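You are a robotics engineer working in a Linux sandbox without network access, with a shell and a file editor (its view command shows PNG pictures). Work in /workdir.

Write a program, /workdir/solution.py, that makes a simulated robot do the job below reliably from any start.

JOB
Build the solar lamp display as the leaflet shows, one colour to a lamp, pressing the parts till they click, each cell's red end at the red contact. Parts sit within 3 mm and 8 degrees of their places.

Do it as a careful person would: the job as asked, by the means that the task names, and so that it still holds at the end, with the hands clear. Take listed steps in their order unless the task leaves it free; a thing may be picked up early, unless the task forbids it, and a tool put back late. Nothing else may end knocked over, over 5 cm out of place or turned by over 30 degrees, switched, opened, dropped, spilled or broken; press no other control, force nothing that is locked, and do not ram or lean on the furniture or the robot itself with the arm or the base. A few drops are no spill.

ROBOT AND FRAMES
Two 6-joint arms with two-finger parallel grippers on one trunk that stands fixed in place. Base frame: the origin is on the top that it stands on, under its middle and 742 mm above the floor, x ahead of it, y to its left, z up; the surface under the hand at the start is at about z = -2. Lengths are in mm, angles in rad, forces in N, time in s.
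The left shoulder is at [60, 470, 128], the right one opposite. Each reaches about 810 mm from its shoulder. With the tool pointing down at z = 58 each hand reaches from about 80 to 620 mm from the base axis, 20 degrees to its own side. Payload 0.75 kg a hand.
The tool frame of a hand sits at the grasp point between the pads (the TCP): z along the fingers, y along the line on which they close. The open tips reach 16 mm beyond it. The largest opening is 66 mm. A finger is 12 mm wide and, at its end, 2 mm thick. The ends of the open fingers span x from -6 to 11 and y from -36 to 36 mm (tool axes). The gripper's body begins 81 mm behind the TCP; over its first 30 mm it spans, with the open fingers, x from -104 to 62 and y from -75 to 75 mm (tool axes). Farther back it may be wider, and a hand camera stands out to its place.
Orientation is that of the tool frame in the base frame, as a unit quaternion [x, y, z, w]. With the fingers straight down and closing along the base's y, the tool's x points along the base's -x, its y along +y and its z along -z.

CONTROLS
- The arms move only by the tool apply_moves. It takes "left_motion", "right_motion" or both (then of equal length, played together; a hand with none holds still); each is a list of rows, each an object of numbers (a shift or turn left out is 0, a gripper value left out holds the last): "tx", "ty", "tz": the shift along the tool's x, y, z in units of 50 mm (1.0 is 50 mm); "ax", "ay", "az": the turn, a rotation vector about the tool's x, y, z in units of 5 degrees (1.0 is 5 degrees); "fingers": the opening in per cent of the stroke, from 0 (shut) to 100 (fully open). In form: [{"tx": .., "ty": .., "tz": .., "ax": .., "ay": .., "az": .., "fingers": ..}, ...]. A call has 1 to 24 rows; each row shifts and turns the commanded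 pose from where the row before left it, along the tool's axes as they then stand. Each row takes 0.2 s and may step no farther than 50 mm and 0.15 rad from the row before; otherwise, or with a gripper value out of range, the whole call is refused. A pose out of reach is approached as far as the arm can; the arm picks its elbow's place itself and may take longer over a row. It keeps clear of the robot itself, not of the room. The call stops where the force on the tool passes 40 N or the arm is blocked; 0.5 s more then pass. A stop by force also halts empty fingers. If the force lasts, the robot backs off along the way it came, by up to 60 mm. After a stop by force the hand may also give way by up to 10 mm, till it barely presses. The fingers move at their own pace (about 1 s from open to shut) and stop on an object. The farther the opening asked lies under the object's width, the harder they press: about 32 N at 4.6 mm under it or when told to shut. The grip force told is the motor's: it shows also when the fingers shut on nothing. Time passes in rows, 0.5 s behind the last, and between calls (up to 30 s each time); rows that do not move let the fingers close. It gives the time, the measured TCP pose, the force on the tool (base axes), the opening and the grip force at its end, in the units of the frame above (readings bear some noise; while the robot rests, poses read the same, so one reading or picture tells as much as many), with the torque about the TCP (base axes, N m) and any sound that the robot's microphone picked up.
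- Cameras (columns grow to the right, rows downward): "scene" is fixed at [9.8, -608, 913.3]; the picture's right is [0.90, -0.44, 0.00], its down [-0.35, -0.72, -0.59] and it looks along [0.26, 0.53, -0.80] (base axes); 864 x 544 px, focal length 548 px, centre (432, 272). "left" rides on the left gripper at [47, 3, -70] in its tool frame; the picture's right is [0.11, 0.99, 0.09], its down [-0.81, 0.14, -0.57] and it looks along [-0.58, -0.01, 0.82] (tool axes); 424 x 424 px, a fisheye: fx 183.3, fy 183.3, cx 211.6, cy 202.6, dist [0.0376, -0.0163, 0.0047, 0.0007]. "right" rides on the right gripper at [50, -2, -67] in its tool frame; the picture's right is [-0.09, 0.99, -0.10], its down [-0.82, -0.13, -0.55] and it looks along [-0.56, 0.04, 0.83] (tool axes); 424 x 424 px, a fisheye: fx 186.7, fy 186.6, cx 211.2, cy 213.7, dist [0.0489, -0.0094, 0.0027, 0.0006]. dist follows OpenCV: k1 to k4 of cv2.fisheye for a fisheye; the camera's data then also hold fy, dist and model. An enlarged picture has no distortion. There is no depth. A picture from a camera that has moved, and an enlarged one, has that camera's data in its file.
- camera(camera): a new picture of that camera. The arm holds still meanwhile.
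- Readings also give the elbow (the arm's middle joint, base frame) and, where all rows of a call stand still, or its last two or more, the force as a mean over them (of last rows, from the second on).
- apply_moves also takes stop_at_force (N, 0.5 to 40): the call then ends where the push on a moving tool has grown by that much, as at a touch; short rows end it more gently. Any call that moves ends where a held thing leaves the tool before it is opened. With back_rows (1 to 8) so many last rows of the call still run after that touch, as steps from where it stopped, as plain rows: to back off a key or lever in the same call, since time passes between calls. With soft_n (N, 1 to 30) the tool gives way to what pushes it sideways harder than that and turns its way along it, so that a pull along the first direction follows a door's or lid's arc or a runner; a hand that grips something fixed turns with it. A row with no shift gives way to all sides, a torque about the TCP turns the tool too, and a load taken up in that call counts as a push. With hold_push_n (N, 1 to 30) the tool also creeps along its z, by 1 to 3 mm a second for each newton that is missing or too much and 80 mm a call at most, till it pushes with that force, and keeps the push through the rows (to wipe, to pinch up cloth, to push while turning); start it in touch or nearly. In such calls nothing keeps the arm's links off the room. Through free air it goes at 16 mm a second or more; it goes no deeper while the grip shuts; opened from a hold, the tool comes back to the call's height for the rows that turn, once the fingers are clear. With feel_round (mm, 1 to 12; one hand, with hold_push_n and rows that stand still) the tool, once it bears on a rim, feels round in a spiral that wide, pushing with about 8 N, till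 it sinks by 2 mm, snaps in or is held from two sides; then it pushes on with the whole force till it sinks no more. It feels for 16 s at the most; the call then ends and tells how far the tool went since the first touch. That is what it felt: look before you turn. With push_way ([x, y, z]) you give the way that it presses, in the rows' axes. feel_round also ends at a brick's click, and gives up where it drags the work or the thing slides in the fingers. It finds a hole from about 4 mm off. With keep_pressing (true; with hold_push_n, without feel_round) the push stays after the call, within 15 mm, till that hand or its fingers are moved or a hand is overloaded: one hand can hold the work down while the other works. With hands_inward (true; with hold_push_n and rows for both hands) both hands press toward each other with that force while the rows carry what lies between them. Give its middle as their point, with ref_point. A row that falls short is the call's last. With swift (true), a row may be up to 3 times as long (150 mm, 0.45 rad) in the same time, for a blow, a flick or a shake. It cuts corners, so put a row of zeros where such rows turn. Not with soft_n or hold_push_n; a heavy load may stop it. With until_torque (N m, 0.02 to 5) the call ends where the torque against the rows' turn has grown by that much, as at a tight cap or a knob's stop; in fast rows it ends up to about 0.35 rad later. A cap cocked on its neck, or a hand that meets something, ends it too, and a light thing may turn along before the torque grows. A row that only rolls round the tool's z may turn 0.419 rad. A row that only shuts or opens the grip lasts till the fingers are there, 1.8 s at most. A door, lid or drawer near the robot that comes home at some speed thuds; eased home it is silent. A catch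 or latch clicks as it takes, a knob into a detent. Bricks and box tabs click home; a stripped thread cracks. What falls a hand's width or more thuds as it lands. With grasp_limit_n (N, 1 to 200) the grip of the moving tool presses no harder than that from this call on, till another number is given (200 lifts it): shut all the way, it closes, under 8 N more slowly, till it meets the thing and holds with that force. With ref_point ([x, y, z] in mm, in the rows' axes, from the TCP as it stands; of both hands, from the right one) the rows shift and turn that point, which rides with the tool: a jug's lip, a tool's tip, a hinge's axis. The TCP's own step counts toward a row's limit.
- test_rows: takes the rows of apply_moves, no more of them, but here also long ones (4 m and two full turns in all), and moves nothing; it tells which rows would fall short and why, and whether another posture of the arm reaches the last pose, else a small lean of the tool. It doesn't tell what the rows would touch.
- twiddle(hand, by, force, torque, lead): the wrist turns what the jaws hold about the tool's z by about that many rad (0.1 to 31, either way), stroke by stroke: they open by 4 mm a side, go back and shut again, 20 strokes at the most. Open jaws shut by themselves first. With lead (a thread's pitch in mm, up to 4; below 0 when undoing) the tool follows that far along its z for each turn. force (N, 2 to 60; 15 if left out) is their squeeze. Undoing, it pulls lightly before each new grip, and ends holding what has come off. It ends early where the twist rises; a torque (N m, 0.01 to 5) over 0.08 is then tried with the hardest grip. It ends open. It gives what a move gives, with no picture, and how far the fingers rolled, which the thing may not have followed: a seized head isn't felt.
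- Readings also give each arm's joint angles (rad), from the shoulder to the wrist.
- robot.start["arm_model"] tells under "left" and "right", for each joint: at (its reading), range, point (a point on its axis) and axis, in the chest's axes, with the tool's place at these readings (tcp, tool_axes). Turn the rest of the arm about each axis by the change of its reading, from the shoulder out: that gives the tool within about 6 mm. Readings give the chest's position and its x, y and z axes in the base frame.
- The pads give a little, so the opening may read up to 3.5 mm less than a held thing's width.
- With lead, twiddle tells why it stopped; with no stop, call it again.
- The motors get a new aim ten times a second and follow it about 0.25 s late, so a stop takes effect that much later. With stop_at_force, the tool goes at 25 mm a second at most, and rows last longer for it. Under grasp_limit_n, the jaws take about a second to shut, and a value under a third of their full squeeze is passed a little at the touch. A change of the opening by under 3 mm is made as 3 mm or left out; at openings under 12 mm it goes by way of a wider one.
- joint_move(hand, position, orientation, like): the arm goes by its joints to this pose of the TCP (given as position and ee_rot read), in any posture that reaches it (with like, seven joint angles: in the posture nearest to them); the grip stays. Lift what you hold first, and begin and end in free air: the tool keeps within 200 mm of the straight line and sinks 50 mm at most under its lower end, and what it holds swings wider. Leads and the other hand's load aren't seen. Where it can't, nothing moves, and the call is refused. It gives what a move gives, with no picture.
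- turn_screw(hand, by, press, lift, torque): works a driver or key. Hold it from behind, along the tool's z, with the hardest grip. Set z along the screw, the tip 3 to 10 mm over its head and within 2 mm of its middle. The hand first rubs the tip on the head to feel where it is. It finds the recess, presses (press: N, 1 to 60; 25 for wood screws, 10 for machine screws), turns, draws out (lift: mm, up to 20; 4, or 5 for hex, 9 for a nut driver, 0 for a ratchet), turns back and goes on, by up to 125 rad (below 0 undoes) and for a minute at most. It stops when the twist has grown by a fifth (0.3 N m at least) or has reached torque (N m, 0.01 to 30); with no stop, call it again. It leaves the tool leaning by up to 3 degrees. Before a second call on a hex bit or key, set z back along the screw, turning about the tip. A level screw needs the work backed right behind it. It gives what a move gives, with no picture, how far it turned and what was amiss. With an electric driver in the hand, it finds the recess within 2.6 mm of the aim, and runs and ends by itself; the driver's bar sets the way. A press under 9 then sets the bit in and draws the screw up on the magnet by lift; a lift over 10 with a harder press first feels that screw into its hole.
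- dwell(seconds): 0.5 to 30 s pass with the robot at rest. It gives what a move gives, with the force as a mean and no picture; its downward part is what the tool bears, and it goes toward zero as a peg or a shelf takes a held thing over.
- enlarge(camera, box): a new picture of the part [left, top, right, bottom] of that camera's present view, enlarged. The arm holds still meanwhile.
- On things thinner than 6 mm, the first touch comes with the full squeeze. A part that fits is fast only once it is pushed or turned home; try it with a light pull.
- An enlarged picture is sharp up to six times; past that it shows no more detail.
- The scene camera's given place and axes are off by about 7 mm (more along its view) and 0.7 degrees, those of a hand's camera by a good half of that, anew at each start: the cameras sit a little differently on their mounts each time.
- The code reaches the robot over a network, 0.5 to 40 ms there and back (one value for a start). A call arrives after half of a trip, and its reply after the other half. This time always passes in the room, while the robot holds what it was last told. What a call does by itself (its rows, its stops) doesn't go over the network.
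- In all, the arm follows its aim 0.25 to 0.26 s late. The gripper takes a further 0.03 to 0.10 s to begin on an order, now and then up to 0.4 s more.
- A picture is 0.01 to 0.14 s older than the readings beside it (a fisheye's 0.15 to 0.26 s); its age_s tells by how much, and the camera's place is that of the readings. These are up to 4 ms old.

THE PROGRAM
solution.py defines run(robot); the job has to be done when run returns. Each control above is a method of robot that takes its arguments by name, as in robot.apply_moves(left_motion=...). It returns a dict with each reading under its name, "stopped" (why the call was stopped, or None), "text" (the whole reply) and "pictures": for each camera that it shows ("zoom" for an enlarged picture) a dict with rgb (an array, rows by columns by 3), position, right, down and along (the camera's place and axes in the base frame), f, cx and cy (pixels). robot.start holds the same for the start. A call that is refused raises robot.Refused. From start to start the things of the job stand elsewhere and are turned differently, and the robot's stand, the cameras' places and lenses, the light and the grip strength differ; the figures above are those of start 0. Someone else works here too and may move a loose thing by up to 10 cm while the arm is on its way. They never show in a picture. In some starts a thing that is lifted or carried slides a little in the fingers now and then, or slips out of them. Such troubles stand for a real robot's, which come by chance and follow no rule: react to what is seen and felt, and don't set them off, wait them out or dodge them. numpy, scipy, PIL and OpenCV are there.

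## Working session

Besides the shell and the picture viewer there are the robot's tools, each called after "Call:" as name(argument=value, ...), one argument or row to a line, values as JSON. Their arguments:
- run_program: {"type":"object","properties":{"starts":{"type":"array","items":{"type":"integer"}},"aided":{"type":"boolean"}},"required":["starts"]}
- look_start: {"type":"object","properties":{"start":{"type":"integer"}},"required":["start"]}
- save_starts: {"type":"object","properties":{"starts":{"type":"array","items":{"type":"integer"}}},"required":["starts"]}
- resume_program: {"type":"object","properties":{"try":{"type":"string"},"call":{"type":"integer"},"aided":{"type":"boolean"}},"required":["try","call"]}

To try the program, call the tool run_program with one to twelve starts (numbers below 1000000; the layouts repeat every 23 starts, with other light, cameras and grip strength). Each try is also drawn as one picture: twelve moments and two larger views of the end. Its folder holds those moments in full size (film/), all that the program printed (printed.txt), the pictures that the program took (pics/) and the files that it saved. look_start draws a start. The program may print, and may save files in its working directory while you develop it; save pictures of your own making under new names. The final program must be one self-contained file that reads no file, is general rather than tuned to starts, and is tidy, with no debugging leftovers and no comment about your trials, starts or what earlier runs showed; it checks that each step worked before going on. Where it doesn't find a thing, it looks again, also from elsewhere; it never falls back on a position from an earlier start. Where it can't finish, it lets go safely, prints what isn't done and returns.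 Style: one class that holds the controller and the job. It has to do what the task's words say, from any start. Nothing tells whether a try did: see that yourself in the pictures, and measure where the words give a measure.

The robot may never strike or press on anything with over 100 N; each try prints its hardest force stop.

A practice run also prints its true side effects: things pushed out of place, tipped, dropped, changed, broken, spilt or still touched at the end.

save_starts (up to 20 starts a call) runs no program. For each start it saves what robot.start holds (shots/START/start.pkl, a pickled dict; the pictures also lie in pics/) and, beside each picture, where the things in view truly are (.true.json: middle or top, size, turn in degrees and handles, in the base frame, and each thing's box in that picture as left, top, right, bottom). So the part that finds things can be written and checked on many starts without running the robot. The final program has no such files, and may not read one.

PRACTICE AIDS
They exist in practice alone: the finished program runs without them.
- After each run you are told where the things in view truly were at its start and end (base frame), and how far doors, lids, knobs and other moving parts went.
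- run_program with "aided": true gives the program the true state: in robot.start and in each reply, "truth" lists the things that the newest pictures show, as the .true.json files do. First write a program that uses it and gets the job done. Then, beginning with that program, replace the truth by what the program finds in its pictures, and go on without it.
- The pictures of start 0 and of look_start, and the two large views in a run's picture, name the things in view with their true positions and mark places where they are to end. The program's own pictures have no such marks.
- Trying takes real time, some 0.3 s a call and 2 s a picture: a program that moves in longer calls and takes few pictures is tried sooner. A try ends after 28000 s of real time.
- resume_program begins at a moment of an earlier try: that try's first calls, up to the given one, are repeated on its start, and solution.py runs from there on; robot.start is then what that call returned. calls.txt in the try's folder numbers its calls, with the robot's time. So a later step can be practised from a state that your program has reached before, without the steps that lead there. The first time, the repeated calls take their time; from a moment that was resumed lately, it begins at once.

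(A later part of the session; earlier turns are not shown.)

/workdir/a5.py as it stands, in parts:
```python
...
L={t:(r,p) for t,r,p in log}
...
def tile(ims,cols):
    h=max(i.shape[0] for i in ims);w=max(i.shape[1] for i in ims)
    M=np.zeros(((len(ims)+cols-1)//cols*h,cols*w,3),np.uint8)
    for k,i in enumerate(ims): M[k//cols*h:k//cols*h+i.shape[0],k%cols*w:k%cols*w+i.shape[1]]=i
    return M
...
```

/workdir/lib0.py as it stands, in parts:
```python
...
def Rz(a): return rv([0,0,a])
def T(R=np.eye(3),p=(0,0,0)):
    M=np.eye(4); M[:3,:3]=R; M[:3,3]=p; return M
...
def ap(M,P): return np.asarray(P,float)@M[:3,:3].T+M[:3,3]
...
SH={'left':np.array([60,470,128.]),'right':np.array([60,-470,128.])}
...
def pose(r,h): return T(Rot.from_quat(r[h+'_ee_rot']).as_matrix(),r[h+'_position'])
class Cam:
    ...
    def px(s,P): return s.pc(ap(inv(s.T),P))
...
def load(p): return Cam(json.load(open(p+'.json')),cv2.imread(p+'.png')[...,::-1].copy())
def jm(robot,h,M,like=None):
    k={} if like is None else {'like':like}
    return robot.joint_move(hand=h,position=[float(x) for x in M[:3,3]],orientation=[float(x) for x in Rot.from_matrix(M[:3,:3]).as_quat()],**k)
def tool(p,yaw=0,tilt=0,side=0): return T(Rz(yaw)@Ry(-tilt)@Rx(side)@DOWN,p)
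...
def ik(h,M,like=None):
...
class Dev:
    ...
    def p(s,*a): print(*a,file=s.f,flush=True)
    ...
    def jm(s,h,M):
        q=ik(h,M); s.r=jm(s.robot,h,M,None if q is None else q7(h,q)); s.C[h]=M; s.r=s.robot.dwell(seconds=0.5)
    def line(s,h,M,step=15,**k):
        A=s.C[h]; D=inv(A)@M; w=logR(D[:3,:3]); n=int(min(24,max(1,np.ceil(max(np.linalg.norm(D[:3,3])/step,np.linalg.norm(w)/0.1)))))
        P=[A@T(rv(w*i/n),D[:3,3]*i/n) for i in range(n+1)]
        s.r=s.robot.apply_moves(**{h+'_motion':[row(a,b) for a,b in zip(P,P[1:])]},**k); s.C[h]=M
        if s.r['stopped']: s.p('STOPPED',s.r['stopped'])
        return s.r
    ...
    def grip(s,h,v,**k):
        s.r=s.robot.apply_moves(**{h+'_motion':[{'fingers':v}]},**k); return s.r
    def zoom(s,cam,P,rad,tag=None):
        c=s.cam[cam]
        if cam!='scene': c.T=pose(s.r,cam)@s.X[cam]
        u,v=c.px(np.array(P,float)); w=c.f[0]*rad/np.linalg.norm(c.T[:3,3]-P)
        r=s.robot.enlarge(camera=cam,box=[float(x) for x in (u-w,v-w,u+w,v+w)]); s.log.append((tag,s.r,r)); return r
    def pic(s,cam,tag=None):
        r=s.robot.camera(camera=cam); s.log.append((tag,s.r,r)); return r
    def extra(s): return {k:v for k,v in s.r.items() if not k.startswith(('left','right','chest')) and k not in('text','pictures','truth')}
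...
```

View /workdir/v/a.png

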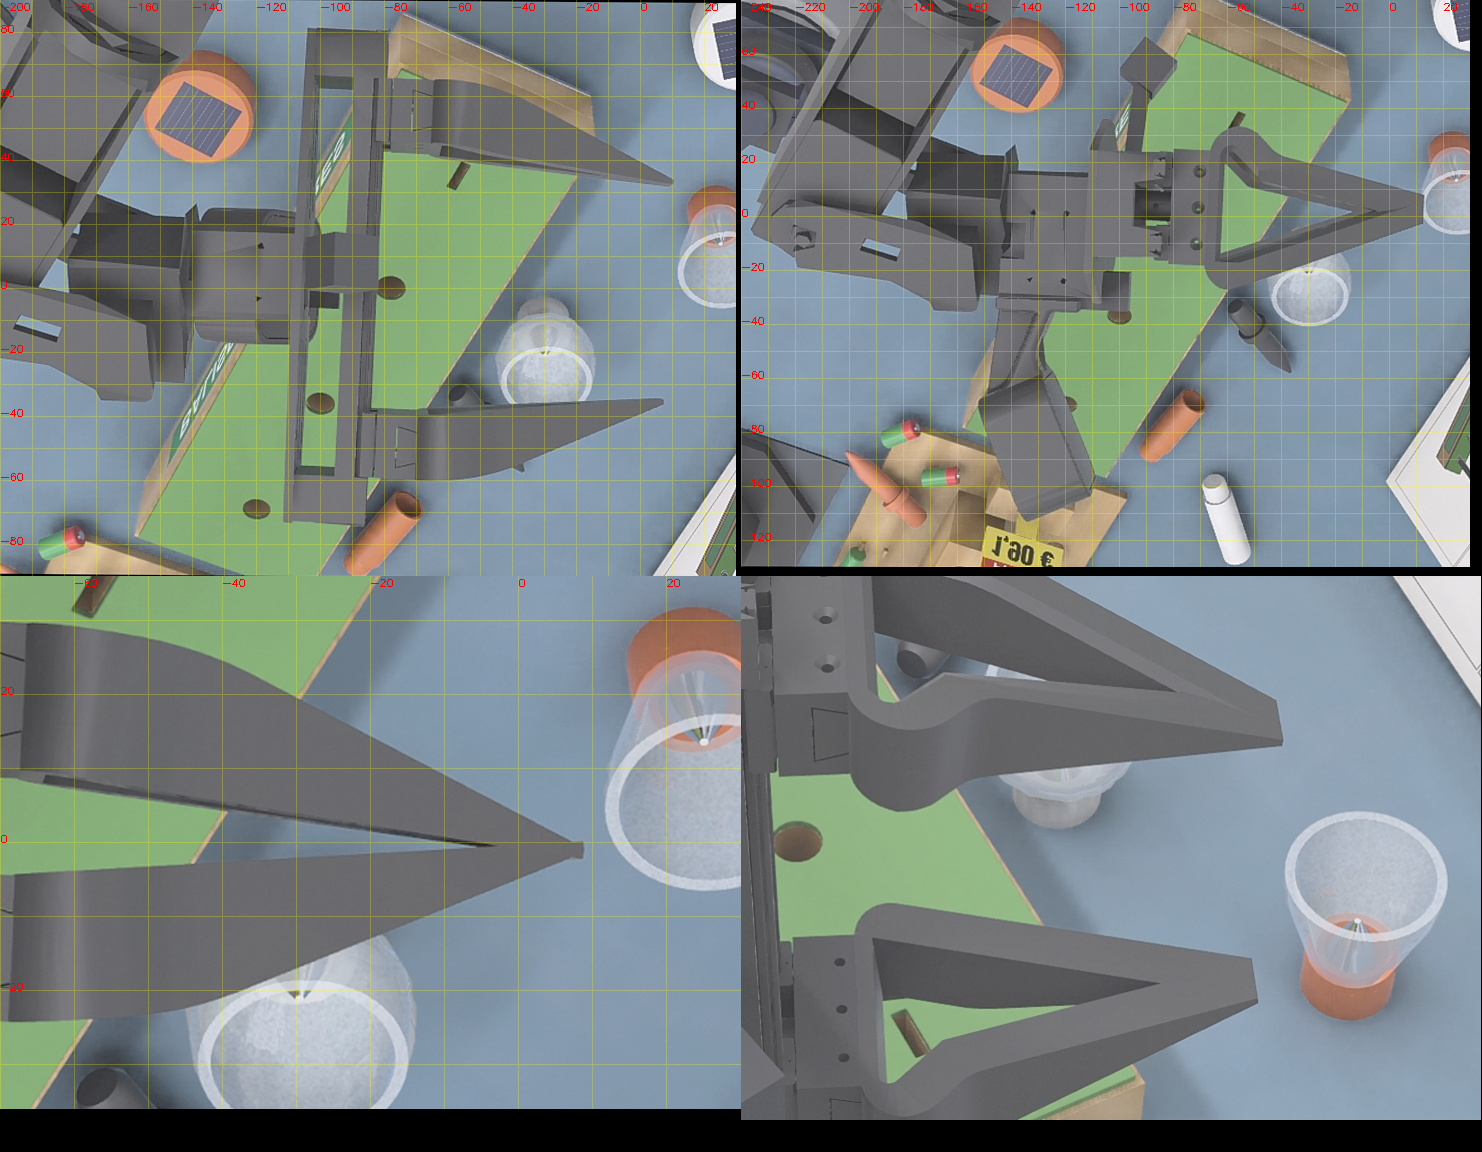

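```bash
cd /workdir
cat > a6.py <<'E'
from a5 import *
ims=[]
for t in ['blens','bhead','wlid','olens','wspike','wtube','otube','cell']:
    ims.append((255*(L[t][1]['pictures']['zoom']['rgb'][...,::-1]/255)**0.8).astype(np.uint8))
cv2.imwrite('v/a.png',tile(ims,4))
E
python3 a6.py
cat > e4.py <<'E'
def exp(d,robot):
    d.jm('right',tool([200,-640,300],-0.8))
    h='left'
    M=tool([273,130,130],-1,0)
    def rep(t):
        q=d.q(h); d.p(t,d.C[h][2,3].round(1),np.array(d.r[h+'_position'])-d.C[h][:3,3],d.r[h+'_force'],((ik(h,d.C[h])-q)*1000).round())
    d.jm(h,M); rep('jm')
    for dz in [-20,20,20,-20,4,4,4,4,-4,-4,-4,-4,0,0,80,-80]:
        d.line(h,T(p=[0,0,dz])@d.C[h]); rep(dz)
    d.r=robot.dwell(seconds=5); rep('dw')
    d.grip(h,0); rep('grip')
    for dz in [-60,-20,-10,10,20,20,-10,-10]:
        d.line(h,T(p=[0,0,dz])@d.C[h]); rep(dz)
    d.r=robot.apply_moves(left_motion=[{}]*12,hold_push_n=20); rep('push'); d.p(d.extra())
    for dz in [20,20,-10,-10]:
        d.line(h,T(p=[0,0,dz])@d.C[h]); rep(dz)
E
cat lib0.py e4.py > solution.py
```

```text
(no output)
```

View /workdir/v/a.png

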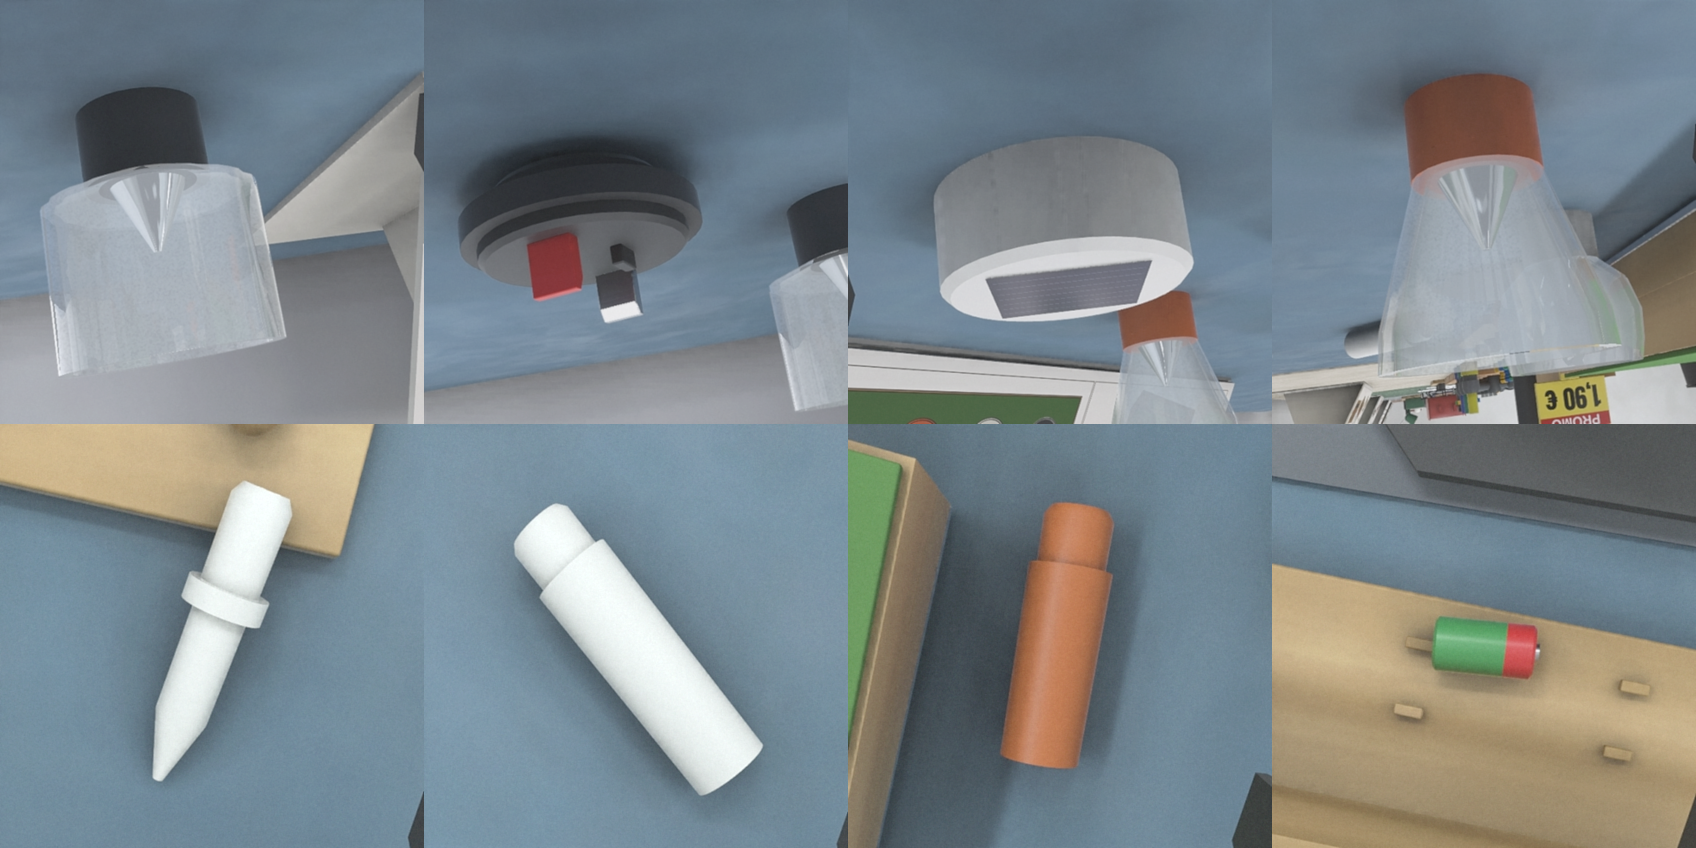

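Call:
run_program(
  starts=[0],
  aided=true,
)

```text
start 0: the program ran to its end; ended at 40 s after 35 calls; force stops 1, the hardest at 46 N; side effects: the hand isn't clear of sl stand; picture: runs/009_start0/film.png
truly, at the start (base frame, mm): lamp display stand middle [273.0, 41.0, 28.0], turned -91.0 degrees; price sign middle [303.0, 313.0, 53.0], turned -2.0 degrees; black lamp spike middle [391.0, 90.0, 9.0], turned -46.0 degrees; black lamp tube middle [328.0, 384.0, 59.0], turned -12.0 degrees; black lamp lens middle [530.0, -300.0, 28.0], turned 98.0 degrees; black lamp head middle [493.0, -377.0, 13.0], turned -159.0 degrees; rechargeable cell middle [204.0, 454.0, 14.0], turned 94.0 degrees; black lamp lid middle [285.0, -464.0, 10.0], turned 173.0 degrees; white lamp spike middle [411.0, 493.0, 10.0], turned -56.0 degrees; white lamp tube middle [452.0, 270.0, 10.0], turned 50.0 degrees; white lamp lens middle [381.0, 3.0, 28.0], turned -98.0 degrees; white lamp head middle [28.0, -330.0, 13.0], turned 35.0 degrees; rechargeable cell middle [233.0, 326.0, 14.0], turned -36.0 degrees; white lamp lid middle [380.0, -222.0, 10.0], turned -132.0 degrees; orange lamp spike middle [196.0, 355.0, 16.0], turned -83.0 degrees; orange lamp tube middle [369.0, 200.0, 10.0], turned -84.0 degrees
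truly, at the end (base frame, mm): lamp display stand middle [273.0, 41.0, 28.0], turned -91.0 degrees; price sign middle [303.0, 313.0, 53.0], turned -2.0 degrees; black lamp spike middle [391.0, 90.0, 9.0], turned -46.0 degrees; black lamp tube middle [328.0, 384.0, 59.0], turned -12.0 degrees; black lamp lens middle [530.0, -300.0, 28.0], turned 98.0 degrees; black lamp head middle [493.0, -377.0, 13.0], turned -159.0 degrees; rechargeable cell middle [204.0, 454.0, 14.0], turned 94.0 degrees; black lamp lid middle [285.0, -464.0, 10.0], turned 173.0 degrees; white lamp spike middle [411.0, 493.0, 10.0], turned -56.0 degrees; white lamp tube middle [452.0, 270.0, 10.0], turned 50.0 degrees; white lamp lens middle [381.0, 3.0, 28.0], turned -98.0 degrees; rechargeable cell middle [233.0, 326.0, 14.0], turned -36.0 degrees; white lamp lid middle [380.0, -222.0, 10.0], turned -132.0 degrees; orange lamp spike middle [196.0, 355.0, 16.0], turned -83.0 degrees; orange lamp tube middle [369.0, 200.0, 10.0], turned -84.0 degrees; orange lamp lens middle [429.0, -112.0, 28.0], turned 156.0 degrees
```

```bash
cd /workdir; cat runs/009_start0/log.txt
```

```text
jm 130.0 [ 1.4  1.5 -2.3] [-0.5, -1.1, 3.7] [-6. -6.  1.  2. -5. -1.]
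-20 110.0 [ 1.   1.9 -2.1] [-0.1, -1.0, 2.7] [-6. -6.  1.  2. -6. -1.]
20 130.0 [ -0.7   4.6 -14.9] [0.3, 0.4, -4.2] [ -6. -26. -16.   2.   2.  -1.]
20 150.0 [ -0.6   4.4 -16.4] [1.2, -0.7, -4.0] [ -6. -28. -20.   2.   4.  -1.]
-20 130.0 [ 1.1  1.4 -4.1] [1.6, -2.3, 2.1] [ -6. -12.   1.   2.  -5.  -1.]
4 134.0 [ 0.8  2.3 -8.1] [0.5, -0.6, -0.1] [ -6. -16.  -8.   2.   1.  -1.]
4 138.0 [ -0.7   4.8 -12. ] [-1.4, 2.1, -3.6] [ -6. -19. -17.   2.   1.  -1.]
4 142.0 [ -0.8   4.8 -13.6] [-1.5, 1.6, -3.0] [ -6. -22. -18.   2.   2.  -1.]
4 146.0 [ -0.7   4.8 -15.4] [0.2, 1.0, -3.3] [ -6. -25. -20.   2.   3.  -1.]
-4 142.0 [  0.2   3.3 -11.4] [1.4, -1.5, -0.6] [ -6. -22. -11.   2.  -2.  -1.]
-4 138.0 [ 0.9  1.9 -8. ] [3.3, -4.1, 1.2] [ -6. -19.  -3.   2.  -2.  -1.]
-4 134.0 [ 1.2  2.  -6.3] [1.9, -3.5, 1.5] [ -6. -16.  -3.   2.  -2.  -1.]
-4 130.0 [ 0.7  2.2 -5.1] [2.2, -3.3, 1.9] [ -6. -12.  -2.   2.  -5.  -2.]
0 130.0 [ 0.7  2.2 -5.2] [0.6, -3.0, 2.3] [ -6. -12.  -2.   2.  -3.  -2.]
0 130.0 [ 0.7  2.2 -5.2] [1.8, -3.1, 1.4] [ -6. -12.  -2.   2.  -3.  -2.]
80 210.0 [  0.6   3.  -16.5] [0.3, -0.1, -3.9] [ -6. -24. -23.   2.   5.  -2.]
-80 130.0 [ 1.3  1.6 -3.3] [1.6, -0.3, 2.3] [-6. -8. -1.  2. -3. -2.]
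dw 130.0 [ 1.3  1.6 -3.6] [1.6, -0.3, 3.0] [-6. -8. -1.  2. -1. -2.]
grip 130.0 [ 0.3  2.  -5.1] [-0.2, 0.5, 1.5] [-4. -8. -6.  2.  0.  1.]
-60 70.0 [0.5 1.4 4.6] [-1.3, 2.7, 18.7] [ -4.   5.   8.   2. -23.  -1.]
STOPPED stopped in row 2 (left hand): the force on the tool passed its limit at 46 N (the readings are from after the stop); the commanded pose is now the measured one
-20 50.0 [ 0.9 -1.1 24.9] [-0.4, 2.4, -1.2] [ -0.  43.  29.   2. -58.  -2.]
-10 40.0 [ 1.8 -2.4 35.3] [-0.9, 2.5, 15.4] [ -0.  60.  42.   2. -79.  -2.]
10 50.0 [ 0.9 -0.9 24.8] [-1.7, 1.4, -1.0] [ -0.  43.  29.   2. -59.  -2.]
20 70.0 [-0.9  1.9 16.6] [1.3, 0.5, -4.4] [ -2.  24.  24.   2. -58.  -2.]
20 90.0 [-0.7  1.7 16.9] [0.2, -0.6, -4.9] [ -2.  21.  30.   2. -58.  -2.]
-10 80.0 [ 1.5 -1.6 27.2] [2.8, -3.7, 2.0] [ -2.  37.  45.   2. -65.  -2.]
-10 70.0 [ 1.4 -1.4 30.7] [0.4, -0.5, 2.5] [ -2.  49.  40.   2. -65.  -2.]
push 70.0 [ 2.2 -3.6  5. ] [-4.9, 5.9, 22.7] [-0. 19. -9.  2. 31. -2.]
{'stopped': None, 't': 37.2, 'stops so far': '1, the hardest at 46 N'}
20 90.0 [ -1.    1.9 -14.3] [-2.2, 4.0, -2.8] [ -0. -11. -38.   2.  54.  -2.]
20 110.0 [ -1.6   2.9 -19. ] [0.4, -0.2, -4.5] [ -2. -16. -44.   2.  55.  -2.]
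-10 100.0 [ 0.9 -0.7 -9.1] [1.2, -3.3, 1.7] [ -2.  -3. -29.   2.  47.  -2.]
-10 90.0 [ 0.8 -0.7 -6. ] [0.3, -0.2, 3.0] [ -0.   2. -26.   2.  47.  -2.]
```

```bash
cd /workdir
cat > a6.py <<'E'
from a5 import *
ims=[]
for t,c in [('open','right'),('shut','right'),('shutz','zoom')]:
    r,p=L[t]; cam=Cam(p['pictures'][c]); im=(255*(cam.rgb[...,::-1]/255)**0.55).astype(np.uint8)
    k=1.5; im=cv2.resize(im,None,fx=k,fy=k,interpolation=cv2.INTER_CUBIC)
    g=r['right_finger_gap']/2; print(g)
    for s in (1,-1):
        for P in ([5.5,s*g,16],[-5,s*g,16],[13,s*(g+4),-30],[-19,s*(g+4),-30],[13,s*(g+19),-30]):
            u=cam.px(ap(pose(r,'right'),P))*k; cv2.circle(im,(int(u[0]),int(u[1])),2,(0,0,255),-1)
    ims.append(im)
cv2.imwrite('v/a.png',tile(ims,3))
E
python3 a6.py
```

```text
32.95
0.0
0.0
```

View /workdir/v/a.png

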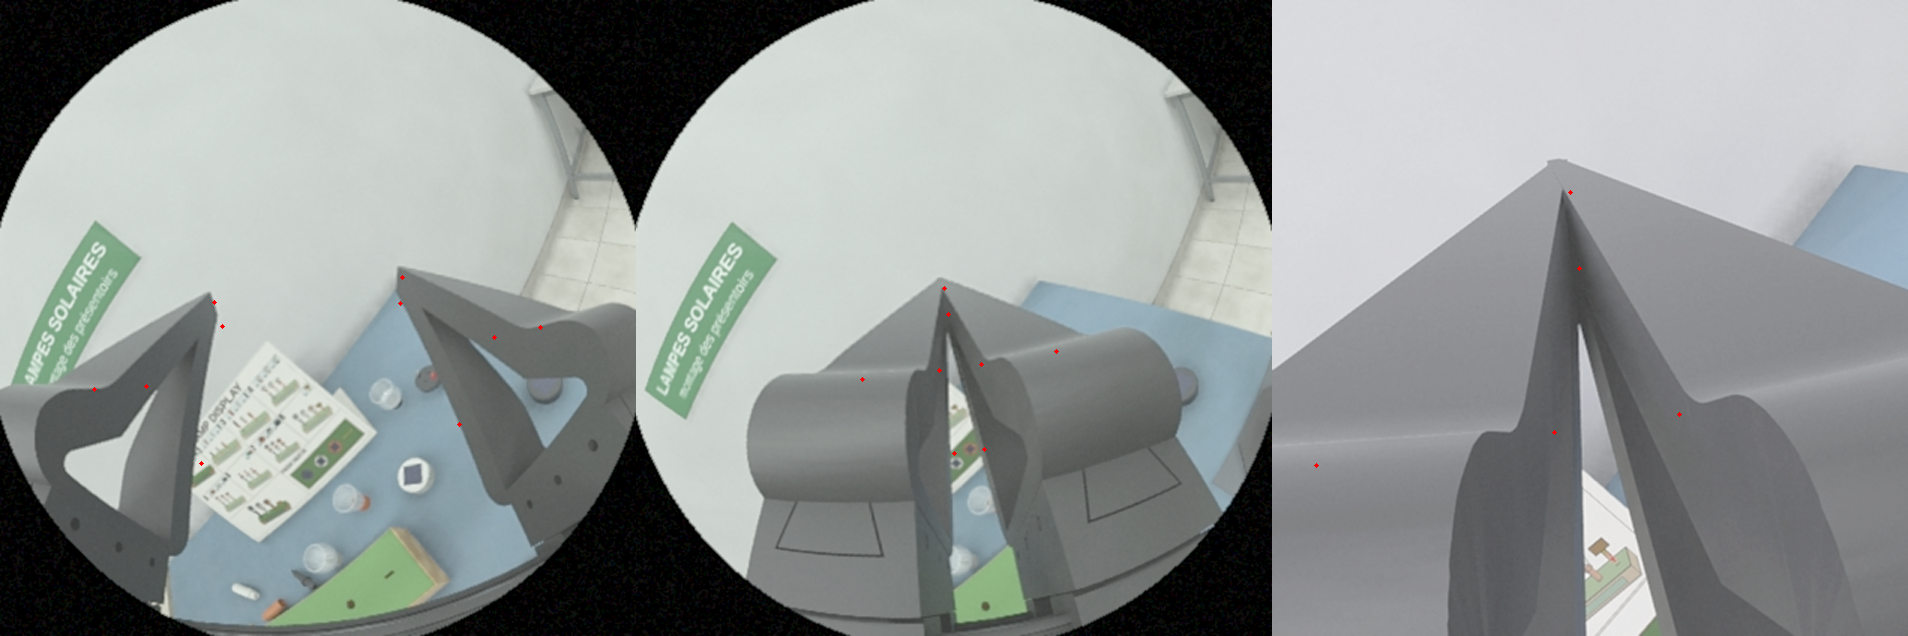

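```bash
cd /workdir; mkdir -p src; cat > src/10_geometry.py <<'E'
"""Builds the solar lamp display with two arms.

Every thing on the table has a small solid model. Its pose is found by laying the model's
edges on the edges of a picture. Lengths are in mm, angles in rad, poses are 4 x 4 matrices.
"""
import itertools
from types import SimpleNamespace as Record

import cv2
import numpy as np
from scipy import ndimage
from scipy.optimize import least_squares
from scipy.spatial import ConvexHull
from scipy.spatial.transform import Rotation

DEG = np.pi / 180
X, Y, Z = np.eye(3)


# ---------------------------------------------------------------- poses

def turn(vector):
    pose = np.eye(4)
    pose[:3, :3] = cv2.Rodrigues(np.asarray(vector, float))[0]
    return pose


def shift(vector):
    pose = np.eye(4)
    pose[:3, 3] = vector
    return pose


def inverse(pose):
    result = np.eye(4)
    result[:3, :3] = pose[:3, :3].T
    result[:3, 3] = -pose[:3, :3].T @ pose[:3, 3]
    return result


def carry(pose, points):
    return np.asarray(points, float) @ pose[:3, :3].T + pose[:3, 3]


def turn_of(pose):
    return Rotation.from_matrix(pose[:3, :3]).as_rotvec()


def turn_about(point, vector):
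    return shift(point) @ turn(vector) @ shift(-np.asarray(point))


def length(vectors):
    return np.linalg.norm(vectors, axis=-1)


def unit(vectors):
    return vectors / (length(vectors)[..., None] + 1e-12)


def swing(start, end):
    """The shortest turn from one direction to another, as a rotation vector."""
    axis = np.cross(start, end)
    return unit(axis) * np.arctan2(length(axis), np.dot(start, end))


def heading(vector):
    return np.arctan2(vector[1], vector[0])


def wrap(angle, period=2 * np.pi):
    return (angle + period / 2) % period - period / 2


E
cat > src/20_shapes.py <<'E'
# ---------------------------------------------------------------- solid models
# A shape is a list of convex solids and a list of edge samples. Each sample has a point, a
# tangent, the normals of the two faces that meet there, and a weight for the case that both
# faces are seen.

def shape_of(points, tangents, faces_a, faces_b, crease, corners=None, colour=None):
    vectors = np.stack(np.broadcast_arrays(points, tangents, faces_a, faces_b)[1:], 1)
    solids = []
    if corners is not None:
        planes = np.unique(ConvexHull(corners).equations.round(4), axis=0)
        solids.append(Record(corners=corners, planes=planes, colour=colour))
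    return Record(points=points, vectors=vectors, crease=np.full(len(points), crease, float),
                  solids=solids)


def union(*shapes):
    return Record(points=np.concatenate([s.points for s in shapes]),
                  vectors=np.concatenate([s.vectors for s in shapes]),
                  crease=np.concatenate([s.crease for s in shapes]),
                  solids=[solid for s in shapes for solid in s.solids])


def moved_solids(shape, pose, scale=1.0):
    solids = []
    for solid in shape.solids:
        normals = solid.planes[:, :3] @ pose[:3, :3].T
        offsets = solid.planes[:, 3] * scale - normals @ pose[:3, 3]
        solids.append(Record(corners=carry(pose, solid.corners * scale),
                             planes=np.c_[normals, offsets], colour=solid.colour))
    return solids


def moved(shape, pose, scale=1.0):
    return Record(points=carry(pose, shape.points * scale), vectors=shape.vectors @ pose[:3, :3].T,
                  crease=shape.crease, solids=moved_solids(shape, pose, scale))


def corners_of(shape):
    return np.concatenate([solid.corners for solid in shape.solids])


def middle_of(shape):
    return (shape.points.min(0) + shape.points.max(0)) / 2


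def spokes(count, phase=0.0):
    angles = (np.arange(count) + phase) * 2 * np.pi / count
    return np.c_[np.cos(angles), np.sin(angles), np.zeros(count)]


def line(start, end, face_a=Z, face_b=None, crease=1.0):
    start, end = np.asarray(start, float), np.asarray(end, float)
    count = int(np.clip(length(end - start), 1, 150))
    points = start + np.outer((np.arange(count) + 0.5) / count, end - start)
    return shape_of(points, unit(end - start), face_a, face_a if face_b is None else face_b, crease)


def ring(radius, centre, face=Z):
    """A circle drawn on a level face."""
    out = spokes(int(6 * radius))
    return shape_of(centre + radius * out, np.cross(Z, out), face, face, 1.0)


def rectangle(xs, ys, z):
    """A rectangle drawn on a level face."""
    loop = [(xs[0], ys[0], z), (xs[1], ys[0], z), (xs[1], ys[1], z), (xs[0], ys[1], z)]
    return union(*(line(loop[i - 1], loop[i]) for i in range(4)))


def solid_only(corners, colour):
    return shape_of(np.zeros((0, 3)), X, X, X, 0, np.asarray(corners, float), colour)


def block(xs, ys, zs, colour, crease=0.5):
    corners = np.array(list(itertools.product(xs, ys, zs)), float)
    pieces = [solid_only(corners, colour)]
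    for start, end in itertools.combinations(corners, 2):
        if np.count_nonzero(start != end) == 1:
            faces = np.diag(np.sign(start - corners.mean(0)))[start == end]
            pieces.append(line(start, end, *faces, crease))
    return union(*pieces)


def turned(profile, colour, crease=0.4):
    """A convex solid of revolution about z, from (radius, height) pairs going up."""
    profile = np.array(profile, float)
    steps = unit(np.diff(profile, axis=0))
    faces = np.vstack([(0, -1), np.c_[steps[:, 1], -steps[:, 0]], (0, 1)])

    def swept(pair, out):
        return pair[0] * out + pair[1] * Z

    pieces = [solid_only(np.concatenate([swept(p, spokes(20)) for p in profile]), colour)]
    for pair, below, above in zip(profile, faces, faces[1:]):
        out = spokes(max(int(6 * pair[0]), 6))
        pieces.append(shape_of(swept(pair, out), np.cross(Z, out), swept(below, out),
                               swept(above, out), crease * (below @ above < 0.8)))
    out, before, after = spokes(72), spokes(72, -0.5), spokes(72, 0.5)
    for low, high, step, face in zip(profile, profile[1:], steps, faces[1:]):
        count = max(int(length(high - low)), 1)
        for share in (np.arange(count) + 0.5) / count:
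            pieces.append(shape_of(swept(low + share * (high - low), out), swept(step, out),
                                   swept(face, before), swept(face, after), 0))
    return union(*pieces)


def behind(solid, points, eye, margin):
    """Which points the solid, grown by the margin, hides from the eye."""
    centre = solid.corners.mean(0)
    sight = unit(points - eye)
    near = length(np.cross(sight, centre - eye)) < length(solid.corners - centre).max() + 2 * margin
    hidden = np.zeros(len(points), bool)
    if near.any():
        outside = points[near] @ solid.planes[:, :3].T + solid.planes[:, 3] - margin
        closing = (points[near] - eye) @ solid.planes[:, :3].T
        crossing = outside / np.where(np.abs(closing) < 1e-9, 1e-9, closing)
        enter = np.where(closing > -1e-9, crossing, 0).max(1).clip(0)
        leave = np.where(closing > -1e-9, 1, crossing).min(1)
        hidden[near] = enter < leave
    return hidden


def visible_edges(shape, eye, screens=()):
    """Points, tangents and weights of the edges that the eye sees."""
    facing = np.einsum('nij,nj->ni', shape.vectors[:, 1:], eye - shape.points) > 0
    weights = np.where(facing[:, 0] != facing[:, 1], 1.0, facing[:, 0] * shape.crease)
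    keep = weights > 0
    points, tangents, weights = shape.points[keep], shape.vectors[keep, 0], weights[keep]
    for solids, margin in ((shape.solids, -0.15), (screens, 1.0)):
        for solid in solids:
            weights[behind(solid, points, eye, margin)] *= 0.4 * (solid.colour == 'glass')
    keep = weights > 0.1
    return points[keep], tangents[keep], weights[keep]


E
cat > src/40_vision.py <<'E'
# ---------------------------------------------------------------- pictures

DIRECTIONS = 12


def view_of(picture):
    axes = np.array([picture['right'], picture['down'], picture['along']], float).T
    pose = shift(picture['position'])
    pose[:3, :3] = Rotation.from_matrix(axes).as_matrix()
    fisheye = picture.get('model') == 'fisheye'
    rgb = np.asarray(picture['rgb'])
    return Record(rgb=rgb, pose=pose, focal=np.array([picture['f'], picture.get('fy', picture['f'])]),
                  centre=np.array([picture['cx'], picture['cy']]) - 0.5,
                  bend=np.r_[picture['dist'][::-1], 1] if fisheye else None,
                  usable=np.ones(rgb.shape[:2], bool), edges=None)


def project(view, points):
    local = (np.asarray(points, float) - view.pose[:3, 3]) @ view.pose[:3, :3]
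    if view.bend is None:
        return local[..., :2] / np.maximum(local[..., 2:], 1) * view.focal + view.centre
    radius = np.hypot(local[..., 0], local[..., 1]) + 1e-9
    angle = np.minimum(np.arctan2(radius, local[..., 2]), 1.6)
    stretch = angle * np.polyval(view.bend, angle ** 2) / radius
    return local[..., :2] * stretch[..., None] * view.focal + view.centre


def sight_lines(view, pixels):
    flat = (np.asarray(pixels, float) - view.centre) / view.focal
    depth = np.ones(flat.shape[:-1])
    if view.bend is not None:
        angle = radius = length(flat) + 1e-9
        for _ in range(8):
            angle = radius / np.polyval(view.bend, angle ** 2)
        depth = radius / np.tan(angle)
    return unit(np.concatenate([flat, depth[..., None]], -1)) @ view.pose[:3, :3].T


def on_level(view, pixels, height):
    """The points at the given height that the pixels show."""
    sight, eye = sight_lines(view, pixels), view.pose[:3, 3]
    return eye + sight * ((height - eye[2]) / np.minimum(sight[..., 2:], -1e-3))


def lookup(image, pixels):
    """The image's values at the pixels, zero outside it."""
    columns, rows = np.moveaxis(np.rint(pixels).astype(int), -1, 0)
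    inside = (columns >= 0) & (columns < image.shape[1]) & (rows >= 0) & (rows < image.shape[0])
    return image[rows * inside, columns * inside] * inside


def paint(image, pixels, value):
    """Fills the convex hull of the pixels."""
    hull = cv2.convexHull(np.rint(np.clip(pixels, -4000, 4000) * 8).astype(np.int32))
    cv2.fillConvexPoly(image, hull, value, shift=3)


def grown(mask, reach):
    size = 2 * int(reach) + 1
    return cv2.dilate(mask.astype(np.uint8), cv2.getStructuringElement(cv2.MORPH_ELLIPSE, (size, size))) > 0


def edges_of(view):
    """The picture's edge points, and for each pixel and direction the nearest of them."""
    if view.edges is not None:
        return view.edges
    image = cv2.GaussianBlur(view.rgb.astype(np.float32), (0, 0), 1.0 if view.bend is None else 0.7)
    dx, dy = (cv2.Scharr(image, -1, *order, scale=1 / 32) for order in ((1, 0), (0, 1)))
    xx, yy, xy = (dx * dx).mean(2), (dy * dy).mean(2), (dx * dy).mean(2)
    strength = np.sqrt((xx + yy + np.hypot(xx - yy, 2 * xy)) / 2)
    floor = max(2.5 * np.median(strength[view.usable]), 0.9) if view.usable.any() else np.inf
    rows, columns = np.nonzero((strength > floor) & view.usable)
    sine, cosine = (cv2.GaussianBlur(part, (0, 0), 1.0)[rows, columns] for part in (2 * xy, xx - yy))
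    angle = np.arctan2(sine, cosine) / 2
    normal = np.c_[np.cos(angle), np.sin(angle)]
    here = strength[rows, columns]
    ahead, back = (ndimage.map_coordinates(strength, [rows + s * normal[:, 1], columns + s * normal[:, 0]],
                                           order=1, mode='nearest') for s in (1, -1))
    ridge = (here > ahead) & (here >= back)
    chains = np.zeros(strength.shape, np.uint8)
    chains[rows[ridge], columns[ridge]] = 1
    chain = cv2.connectedComponents(chains)[1][rows, columns]
    ridge &= np.bincount(chain, minlength=1)[chain] >= 6
    offset = (ahead - back) / (2 * np.maximum(2 * here - ahead - back, 1e-6))
    places = np.c_[columns, rows] + offset[:, None] * normal
    nearest = np.empty((DIRECTIONS,) + strength.shape, np.int32)
    for way in range(DIRECTIONS):
        chosen = np.flatnonzero(ridge & (np.abs(wrap(angle - way * np.pi / DIRECTIONS, np.pi)) < 21 * DEG))
        blank = np.ones(strength.shape, np.uint8)
        blank[rows[chosen], columns[chosen]] = 0
        labels = cv2.distanceTransformWithLabels(blank, cv2.DIST_L2, 5, labelType=cv2.DIST_LABEL_PIXEL)[1]
        nearest[way] = np.r_[-1, chosen][labels.clip(0, len(chosen))]
    clearness = here / (here + floor)
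    view.edges = Record(places=np.vstack([places, (-1e4, -1e4)]), clearness=np.r_[clearness, 0],
                        nearest=nearest)
    return view.edges


def leeway(turns, shifts, axes=np.eye(4)):
    """How far a pose may be off: typical turns about and shifts along the given axes."""
    return np.kron(np.eye(2), axes[:3, :3]) * np.r_[np.broadcast_to(turns, 3), np.broadcast_to(shifts, 3)]


def edge_samples(shape, pose, view, screens, most):
    """The shape's visible edges at this pose, evenly spread over the picture."""
    placed = moved(shape, pose)
    points, tangents, weights = visible_edges(placed, view.pose[:3, 3], screens)
    pixels = project(view, points)
    order = np.flatnonzero(lookup(view.usable, pixels))
    order = order[np.argsort(-weights[order], kind='stable')]
    order = order[np.sort(np.unique(pixels[order] // 2 @ (1, 1e4), return_index=True)[1])]
    order = order[np.linspace(0, len(order) - 1, min(most, len(order))).astype(int)]
    return points[order], tangents[order], weights[order]


def match_edges(view, samples, pivot, twists):
    """For each twist of the samples about the pivot: where they lie and the nearest edges."""
    points, tangents, weights = samples
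    turns = Rotation.from_rotvec(twists[:, :3]).as_matrix().transpose(0, 2, 1)
    arms = (points - pivot) @ turns
    places = arms + (pivot + twists[:, 3:])[:, None]
    pixels = project(view, places)
    along = unit(project(view, places + 0.1 * tangents @ turns) - pixels)
    normals = along[..., ::-1] * (1, -1)
    ways = np.rint(np.arctan2(normals[..., 1], normals[..., 0]) * DIRECTIONS / np.pi).astype(int) % DIRECTIONS
    edges = edges_of(view)
    cells = np.rint(pixels).astype(int).clip(0, np.array(view.usable.shape[::-1]) - 1)
    found = edges.nearest[ways, cells[..., 1], cells[..., 0]]
    gaps = edges.places[found] - pixels
    across = (gaps * normals).sum(-1)
    aside = np.maximum(np.abs((gaps * along).sum(-1)) - 1, 0)
    return Record(arms=arms, places=places, pixels=pixels, normals=normals, across=across,
                  distance=np.hypot(across, aside), weights=weights * edges.clearness[found])


def fit(shape, views, pose, spread, screens=(), guesses=600):
    """Lays the shape's edges on those of the views, near the pose and within its leeway.

    Gives the pose, the share of the edges that was found (score), the number of samples in
    view, and the information matrix of a twist about the pivot.
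    """
    pivot = carry(pose, middle_of(shape))

    def pose_at(step):
        twist = spread @ step
        return shift(twist[3:]) @ turn_about(pivot, twist[:3]) @ pose

    def sampled(step, most):
        back = pose @ inverse(pose_at(step))
        sets = [edge_samples(shape, pose_at(step), view, screens, most) for view in views]
        return [(view, (carry(back, p), t @ back[:3, :3].T, w))
                for view, (p, t, w) in zip(views, sets) if len(p) > 3]

    def scores(sets, steps, reach):
        matches = [match_edges(view, samples, pivot, steps @ spread.T) for view, samples in sets]
        found = sum((m.weights * np.exp(-0.5 * (m.distance / reach) ** 2)).sum(1) for m in matches)
        return found / sum(samples[2].sum() for _, samples in sets)

    def best(sets, steps, reach, count):
        merit = scores(sets, steps, reach) - 0.004 * (steps ** 2).sum(1)
        return steps[np.argsort(-merit)[:count]]

    def improved(sets, steps, reach):
        information, pull = 0, 0
        for view, samples in sets:
            m = match_edges(view, samples, pivot, steps @ spread.T)
            slope = np.stack([((project(view, m.places + 0.1 * axis) - m.pixels) * m.normals).sum(-1) * 10
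                              for axis in np.eye(3)], -1)
            rows = np.concatenate([np.cross(m.arms, slope), slope], -1)
            trust = m.weights / (1 + (m.distance / reach) ** 2) ** 2 / reach ** 2 * min(1, 60 / len(samples[0]))
            weighted = (rows * trust[..., None]).transpose(0, 2, 1)
            information = information + weighted @ rows
            pull = pull + weighted @ m.across[..., None]
        change = np.linalg.solve(spread.T @ information @ spread + np.eye(6), spread.T @ pull - steps[..., None])
        return steps + change[..., 0], information

    failed = Record(pose=pose, score=0.0, count=0, pivot=pivot, information=np.zeros((6, 6)), surprise=0.0)
    sets = sampled(np.zeros(6), 140)
    if not sets:
        return failed
    steps = np.random.default_rng(0).normal(size=(guesses, 6)) * np.linspace(0, 1.6, guesses)[:, None] ** 0.5
    scatter = max(np.median(length(match_edges(view, samples, pivot, steps[-30:] @ spread.T).pixels.std(0)))
                  for view, samples in sets)
    reach = max(scatter / 5, 2.0)
    steps = best(sets, steps, reach, max(guesses // 25, 4))
    for reach in np.geomspace(1.5 * reach, 1.5, 7):
        steps = improved(sets, steps, reach)[0]
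    steps = best(sets, steps, 1.5, 1)
    for reaches in ((3, 2, 1.5), (1.5, 1, 1)):
        sets = sampled(steps[0], 500)
        if not sets:
            return failed
        for reach in reaches:
            steps, information = improved(sets, steps, reach)
    return Record(pose=pose_at(steps[0]), score=scores(sets, steps, 1.2)[0], surprise=length(steps[0]),
                  count=sum(len(samples[0]) for _, samples in sets),
                  pivot=pivot + (spread @ steps[0])[3:], information=information[0])


E
cat > dev.py <<'E'
import glob,pickle,json,time
for _f in sorted(glob.glob('/workdir/src/*.py')): exec(compile(open(_f).read(),_f,'exec'))
np.set_printoptions(precision=2,suppress=True,linewidth=170)
def loadv(p):
    d=json.load(open(p+'.json')); d['rgb']=cv2.imread(p+'.png')[...,::-1].copy(); return view_of(d)
def tile(ims,cols):
    h=max(i.shape[0] for i in ims);w=max(i.shape[1] for i in ims)
    M=np.zeros(((len(ims)+cols-1)//cols*h,cols*w,3),np.uint8)
    for k,i in enumerate(ims): M[k//cols*h:k//cols*h+i.shape[0],k%cols*w:k%cols*w+i.shape[1]]=i
    return M
def draw(view,items,size=424,crop=True,text='',gamma=0.8):
    P=[project(view,edge_samples(s,p,view,(),900)[0]) for s,p in items]
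    H,W=view.rgb.shape[:2]; A=np.vstack(P) if P else np.zeros((0,2))
    if crop and len(A): lo,hi=A.min(0),A.max(0); c=(lo+hi)/2; r=(hi-lo).max()*0.58+5; w=h=size; k=size/(2*r)
    else: c=np.array([W,H])/2-.5; k=size/H; w,h=int(W*k),size
    M=np.array([[k,0,w/2-k*c[0]],[0,k,h/2-k*c[1]]])
    src=(255*(view.rgb[...,::-1]/255)**gamma); src[~view.usable,0]+=50
    im=cv2.warpAffine(src.clip(0,255).astype(np.uint8),M,(w,h),flags=cv2.INTER_CUBIC)
    for i,p in enumerate(P):
        for u in (p@M[:,:2].T+M[:,2]).round().astype(int):
            if 0<=u[0]<w and 0<=u[1]<h: im[u[1],u[0]]=[(0,255,255),(255,0,255),(0,255,0)][i%3]
    cv2.putText(im,text,(3,12),0,0.45,(0,0,255),1)
    return im
def rpose(r,h):
    M=shift(r[h+'_position']); M[:3,:3]=Rotation.from_quat(r[h+'_ee_rot']).as_matrix(); return M
E
cat > e5.py <<'E'
def exp(d,robot):
    d.jm('left',tool([250,560,300],0.4))
    def look(h,nm,P,rad,yaw,el,dist):
        # camera looks at P from the given elevation, P appearing above the fingertips
        M=tool([0,0,0],yaw,np.radians(90-el-3)); dirn=Rz(yaw)@[np.cos(np.radians(el)),0,-np.sin(np.radians(el))]
        M[:3,3]=np.array(P)-dirn*dist-ap(M,[48,0,-68])+[0,0,5]
        try:
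            d.jm(h,T(p=[0,0,max(0,200-M[2,3])])@M); d.line(h,M); d.r=robot.dwell(seconds=0.5); d.zoom(h,P,rad,nm); d.line(h,T(p=[0,0,max(0,200-M[2,3])])@M)
        except robot.Refused as e: d.p(nm,e)
    h='right'
    for a in [('wlens',[381,3,28],48,1.45,30,220),('wlens',[381,3,28],48,1.45,55,220),('olens',[429,-112,28],48,1,55,200),('blens',[530,-300,28],48,0.3,55,200),
              ('whead',[28,-330,13],42,-2.5,80,200),('ohead',[121,-231,13],42,0.7,85,200),('ohead',[121,-231,13],42,1.5,50,200),('ohead',[121,-231,13],42,3.0,40,200),
              ('wlid',[380,-222,10],42,0.7,85,200),('olid',[140,-45,10],55,1.3,50,200),('blid',[285,-464,10],42,0,80,180),('bhead',[493,-377,13],42,0,60,180),
              ('stand',[273,-80,40],100,1.3,45,300),('stand',[273,0,50],120,1.0,80,330)]: look(h,*a)
    d.jm(h,tool([200,-640,300],-0.8))
    h='left'
    for a in [('rack',[275,400,30],150,0,85,380),('rack',[275,400,30],150,-1.5,55,380),('rack',[275,400,30],150,1.2,60,380),('sign',[303,313,60],65,1.3,55,260),('sign',[303,313,60],65,0,80,230),('btube',[328,384,59],65,-1.6,50,300),
              ('cell',[233,326,14],25,0.5,80,200),('ospike',[196,355,16],55,0.5,80,220),('bspike',[391,90,9],55,-0.8,70,180),('otube',[369,200,10],48,1.0,60,180),('stand',[273,150,40],100,-0.9,45,300),('leaf',[590,-25,120],230,-0.5,50,480)]: look(h,*a)
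    for h in SH:
        d.jm(h,tool([330,600*(1 if h=='left' else -1),200],0,-0.3))
        for g in (100,60,25):
            d.grip(h,g); d.zoom(h,ap(pose(d.r,h),[0,0,0]),60,'fing'+h); d.pic(h,'fing'+h)
E
cat lib0.py e5.py > solution.py
```

```text
(no output)
```

Call:
run_program(
  starts=[0],
  aided=true,
)

```text
start 0: the program ran to its end; ended at 167 s after 172 calls; force stops 0; side effects: none; picture: runs/010_start0/film.png
truly, at the start (base frame, mm): lamp display stand middle [273.0, 41.0, 28.0], turned -91.0 degrees; price sign middle [303.0, 313.0, 53.0], turned -2.0 degrees; black lamp spike middle [391.0, 90.0, 9.0], turned -46.0 degrees; black lamp tube middle [328.0, 384.0, 59.0], turned -12.0 degrees; black lamp lens middle [530.0, -300.0, 28.0], turned 98.0 degrees; black lamp head middle [493.0, -377.0, 13.0], turned -159.0 degrees; rechargeable cell middle [204.0, 454.0, 14.0], turned 94.0 degrees; black lamp lid middle [285.0, -464.0, 10.0], turned 173.0 degrees; white lamp spike middle [411.0, 493.0, 10.0], turned -56.0 degrees; white lamp tube middle [452.0, 270.0, 10.0], turned 50.0 degrees; white lamp lens middle [381.0, 3.0, 28.0], turned -98.0 degrees; white lamp head middle [28.0, -330.0, 13.0], turned 35.0 degrees; rechargeable cell middle [233.0, 326.0, 14.0], turned -36.0 degrees; white lamp lid middle [380.0, -222.0, 10.0], turned -132.0 degrees; orange lamp spike middle [196.0, 355.0, 16.0], turned -83.0 degrees; orange lamp tube middle [369.0, 200.0, 10.0], turned -84.0 degrees
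truly, at the end (base frame, mm): lamp display stand middle [273.0, 41.0, 28.0], turned -91.0 degrees; price sign middle [303.0, 313.0, 53.0], turned -2.0 degrees; black lamp spike middle [391.0, 90.0, 9.0], turned -46.0 degrees; black lamp tube middle [328.0, 384.0, 59.0], turned -12.0 degrees; black lamp lens middle [530.0, -300.0, 28.0], turned 98.0 degrees; black lamp head middle [493.0, -377.0, 13.0], turned -159.0 degrees; rechargeable cell middle [204.0, 454.0, 14.0], turned 94.0 degrees; black lamp lid middle [285.0, -464.0, 10.0], turned 173.0 degrees; white lamp spike middle [411.0, 493.0, 10.0], turned -56.0 degrees; white lamp tube middle [452.0, 270.0, 10.0], turned 50.0 degrees; white lamp lens middle [381.0, 3.0, 28.0], turned -98.0 degrees; white lamp head middle [28.0, -330.0, 13.0], turned 35.0 degrees; rechargeable cell middle [233.0, 326.0, 14.0], turned -36.0 degrees; white lamp lid middle [380.0, -222.0, 10.0], turned -132.0 degrees; orange lamp spike middle [196.0, 355.0, 16.0], turned -83.0 degrees; orange lamp tube middle [369.0, 200.0, 10.0], turned -84.0 degrees
```

```bash
cd /workdir; cat runs/010_start0/log.txt; python3 - <<'E'
from dev import *
log=pickle.load(open('runs/010_start0/log.pkl','rb'))
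print([(i,l[0]) for i,l in enumerate(log)])
print({t['name']:(t['centre'],t['yaw'],t['size']) for l in log for t in l[2]['truth'] if 'orange' in t['name']})
ims=[l[2]['pictures']['zoom']['rgb'][...,::-1] for i,l in enumerate(log) if l[0] in('rack','sign','leaf') or i in (0,6)]
cv2.imwrite('v/a.png',tile(ims,4))
E
```

```text
stand it found no way there; nothing moved
leaf it found no way there; nothing moved
[(0, 'wlens'), (1, 'wlens'), (2, 'olens'), (3, 'blens'), (4, 'whead'), (5, 'ohead'), (6, 'ohead'), (7, 'ohead'), (8, 'wlid'), (9, 'olid'), (10, 'blid'), (11, 'bhead'), (12, 'stand'), (13, 'rack'), (14, 'rack'), (15, 'rack'), (16, 'sign'), (17, 'sign'), (18, 'btube'), (19, 'cell'), (20, 'ospike'), (21, 'bspike'), (22, 'otube'), (23, 'stand'), (24, 'fingleft'), (25, 'fingleft'), (26, 'fingleft'), (27, 'fingleft'), (28, 'fingleft'), (29, 'fingleft'), (30, 'fingright'), (31, 'fingright'), (32, 'fingright'), (33, 'fingright'), (34, 'fingright'), (35, 'fingright')]
{'orange lamp spike': ([196.0, 355.0, 16.0], -83.0, [23.0, 23.0, 83.0]), 'orange lamp tube': ([369.0, 200.0, 10.0], -84.0, [23.0, 23.0, 66.0])}
```

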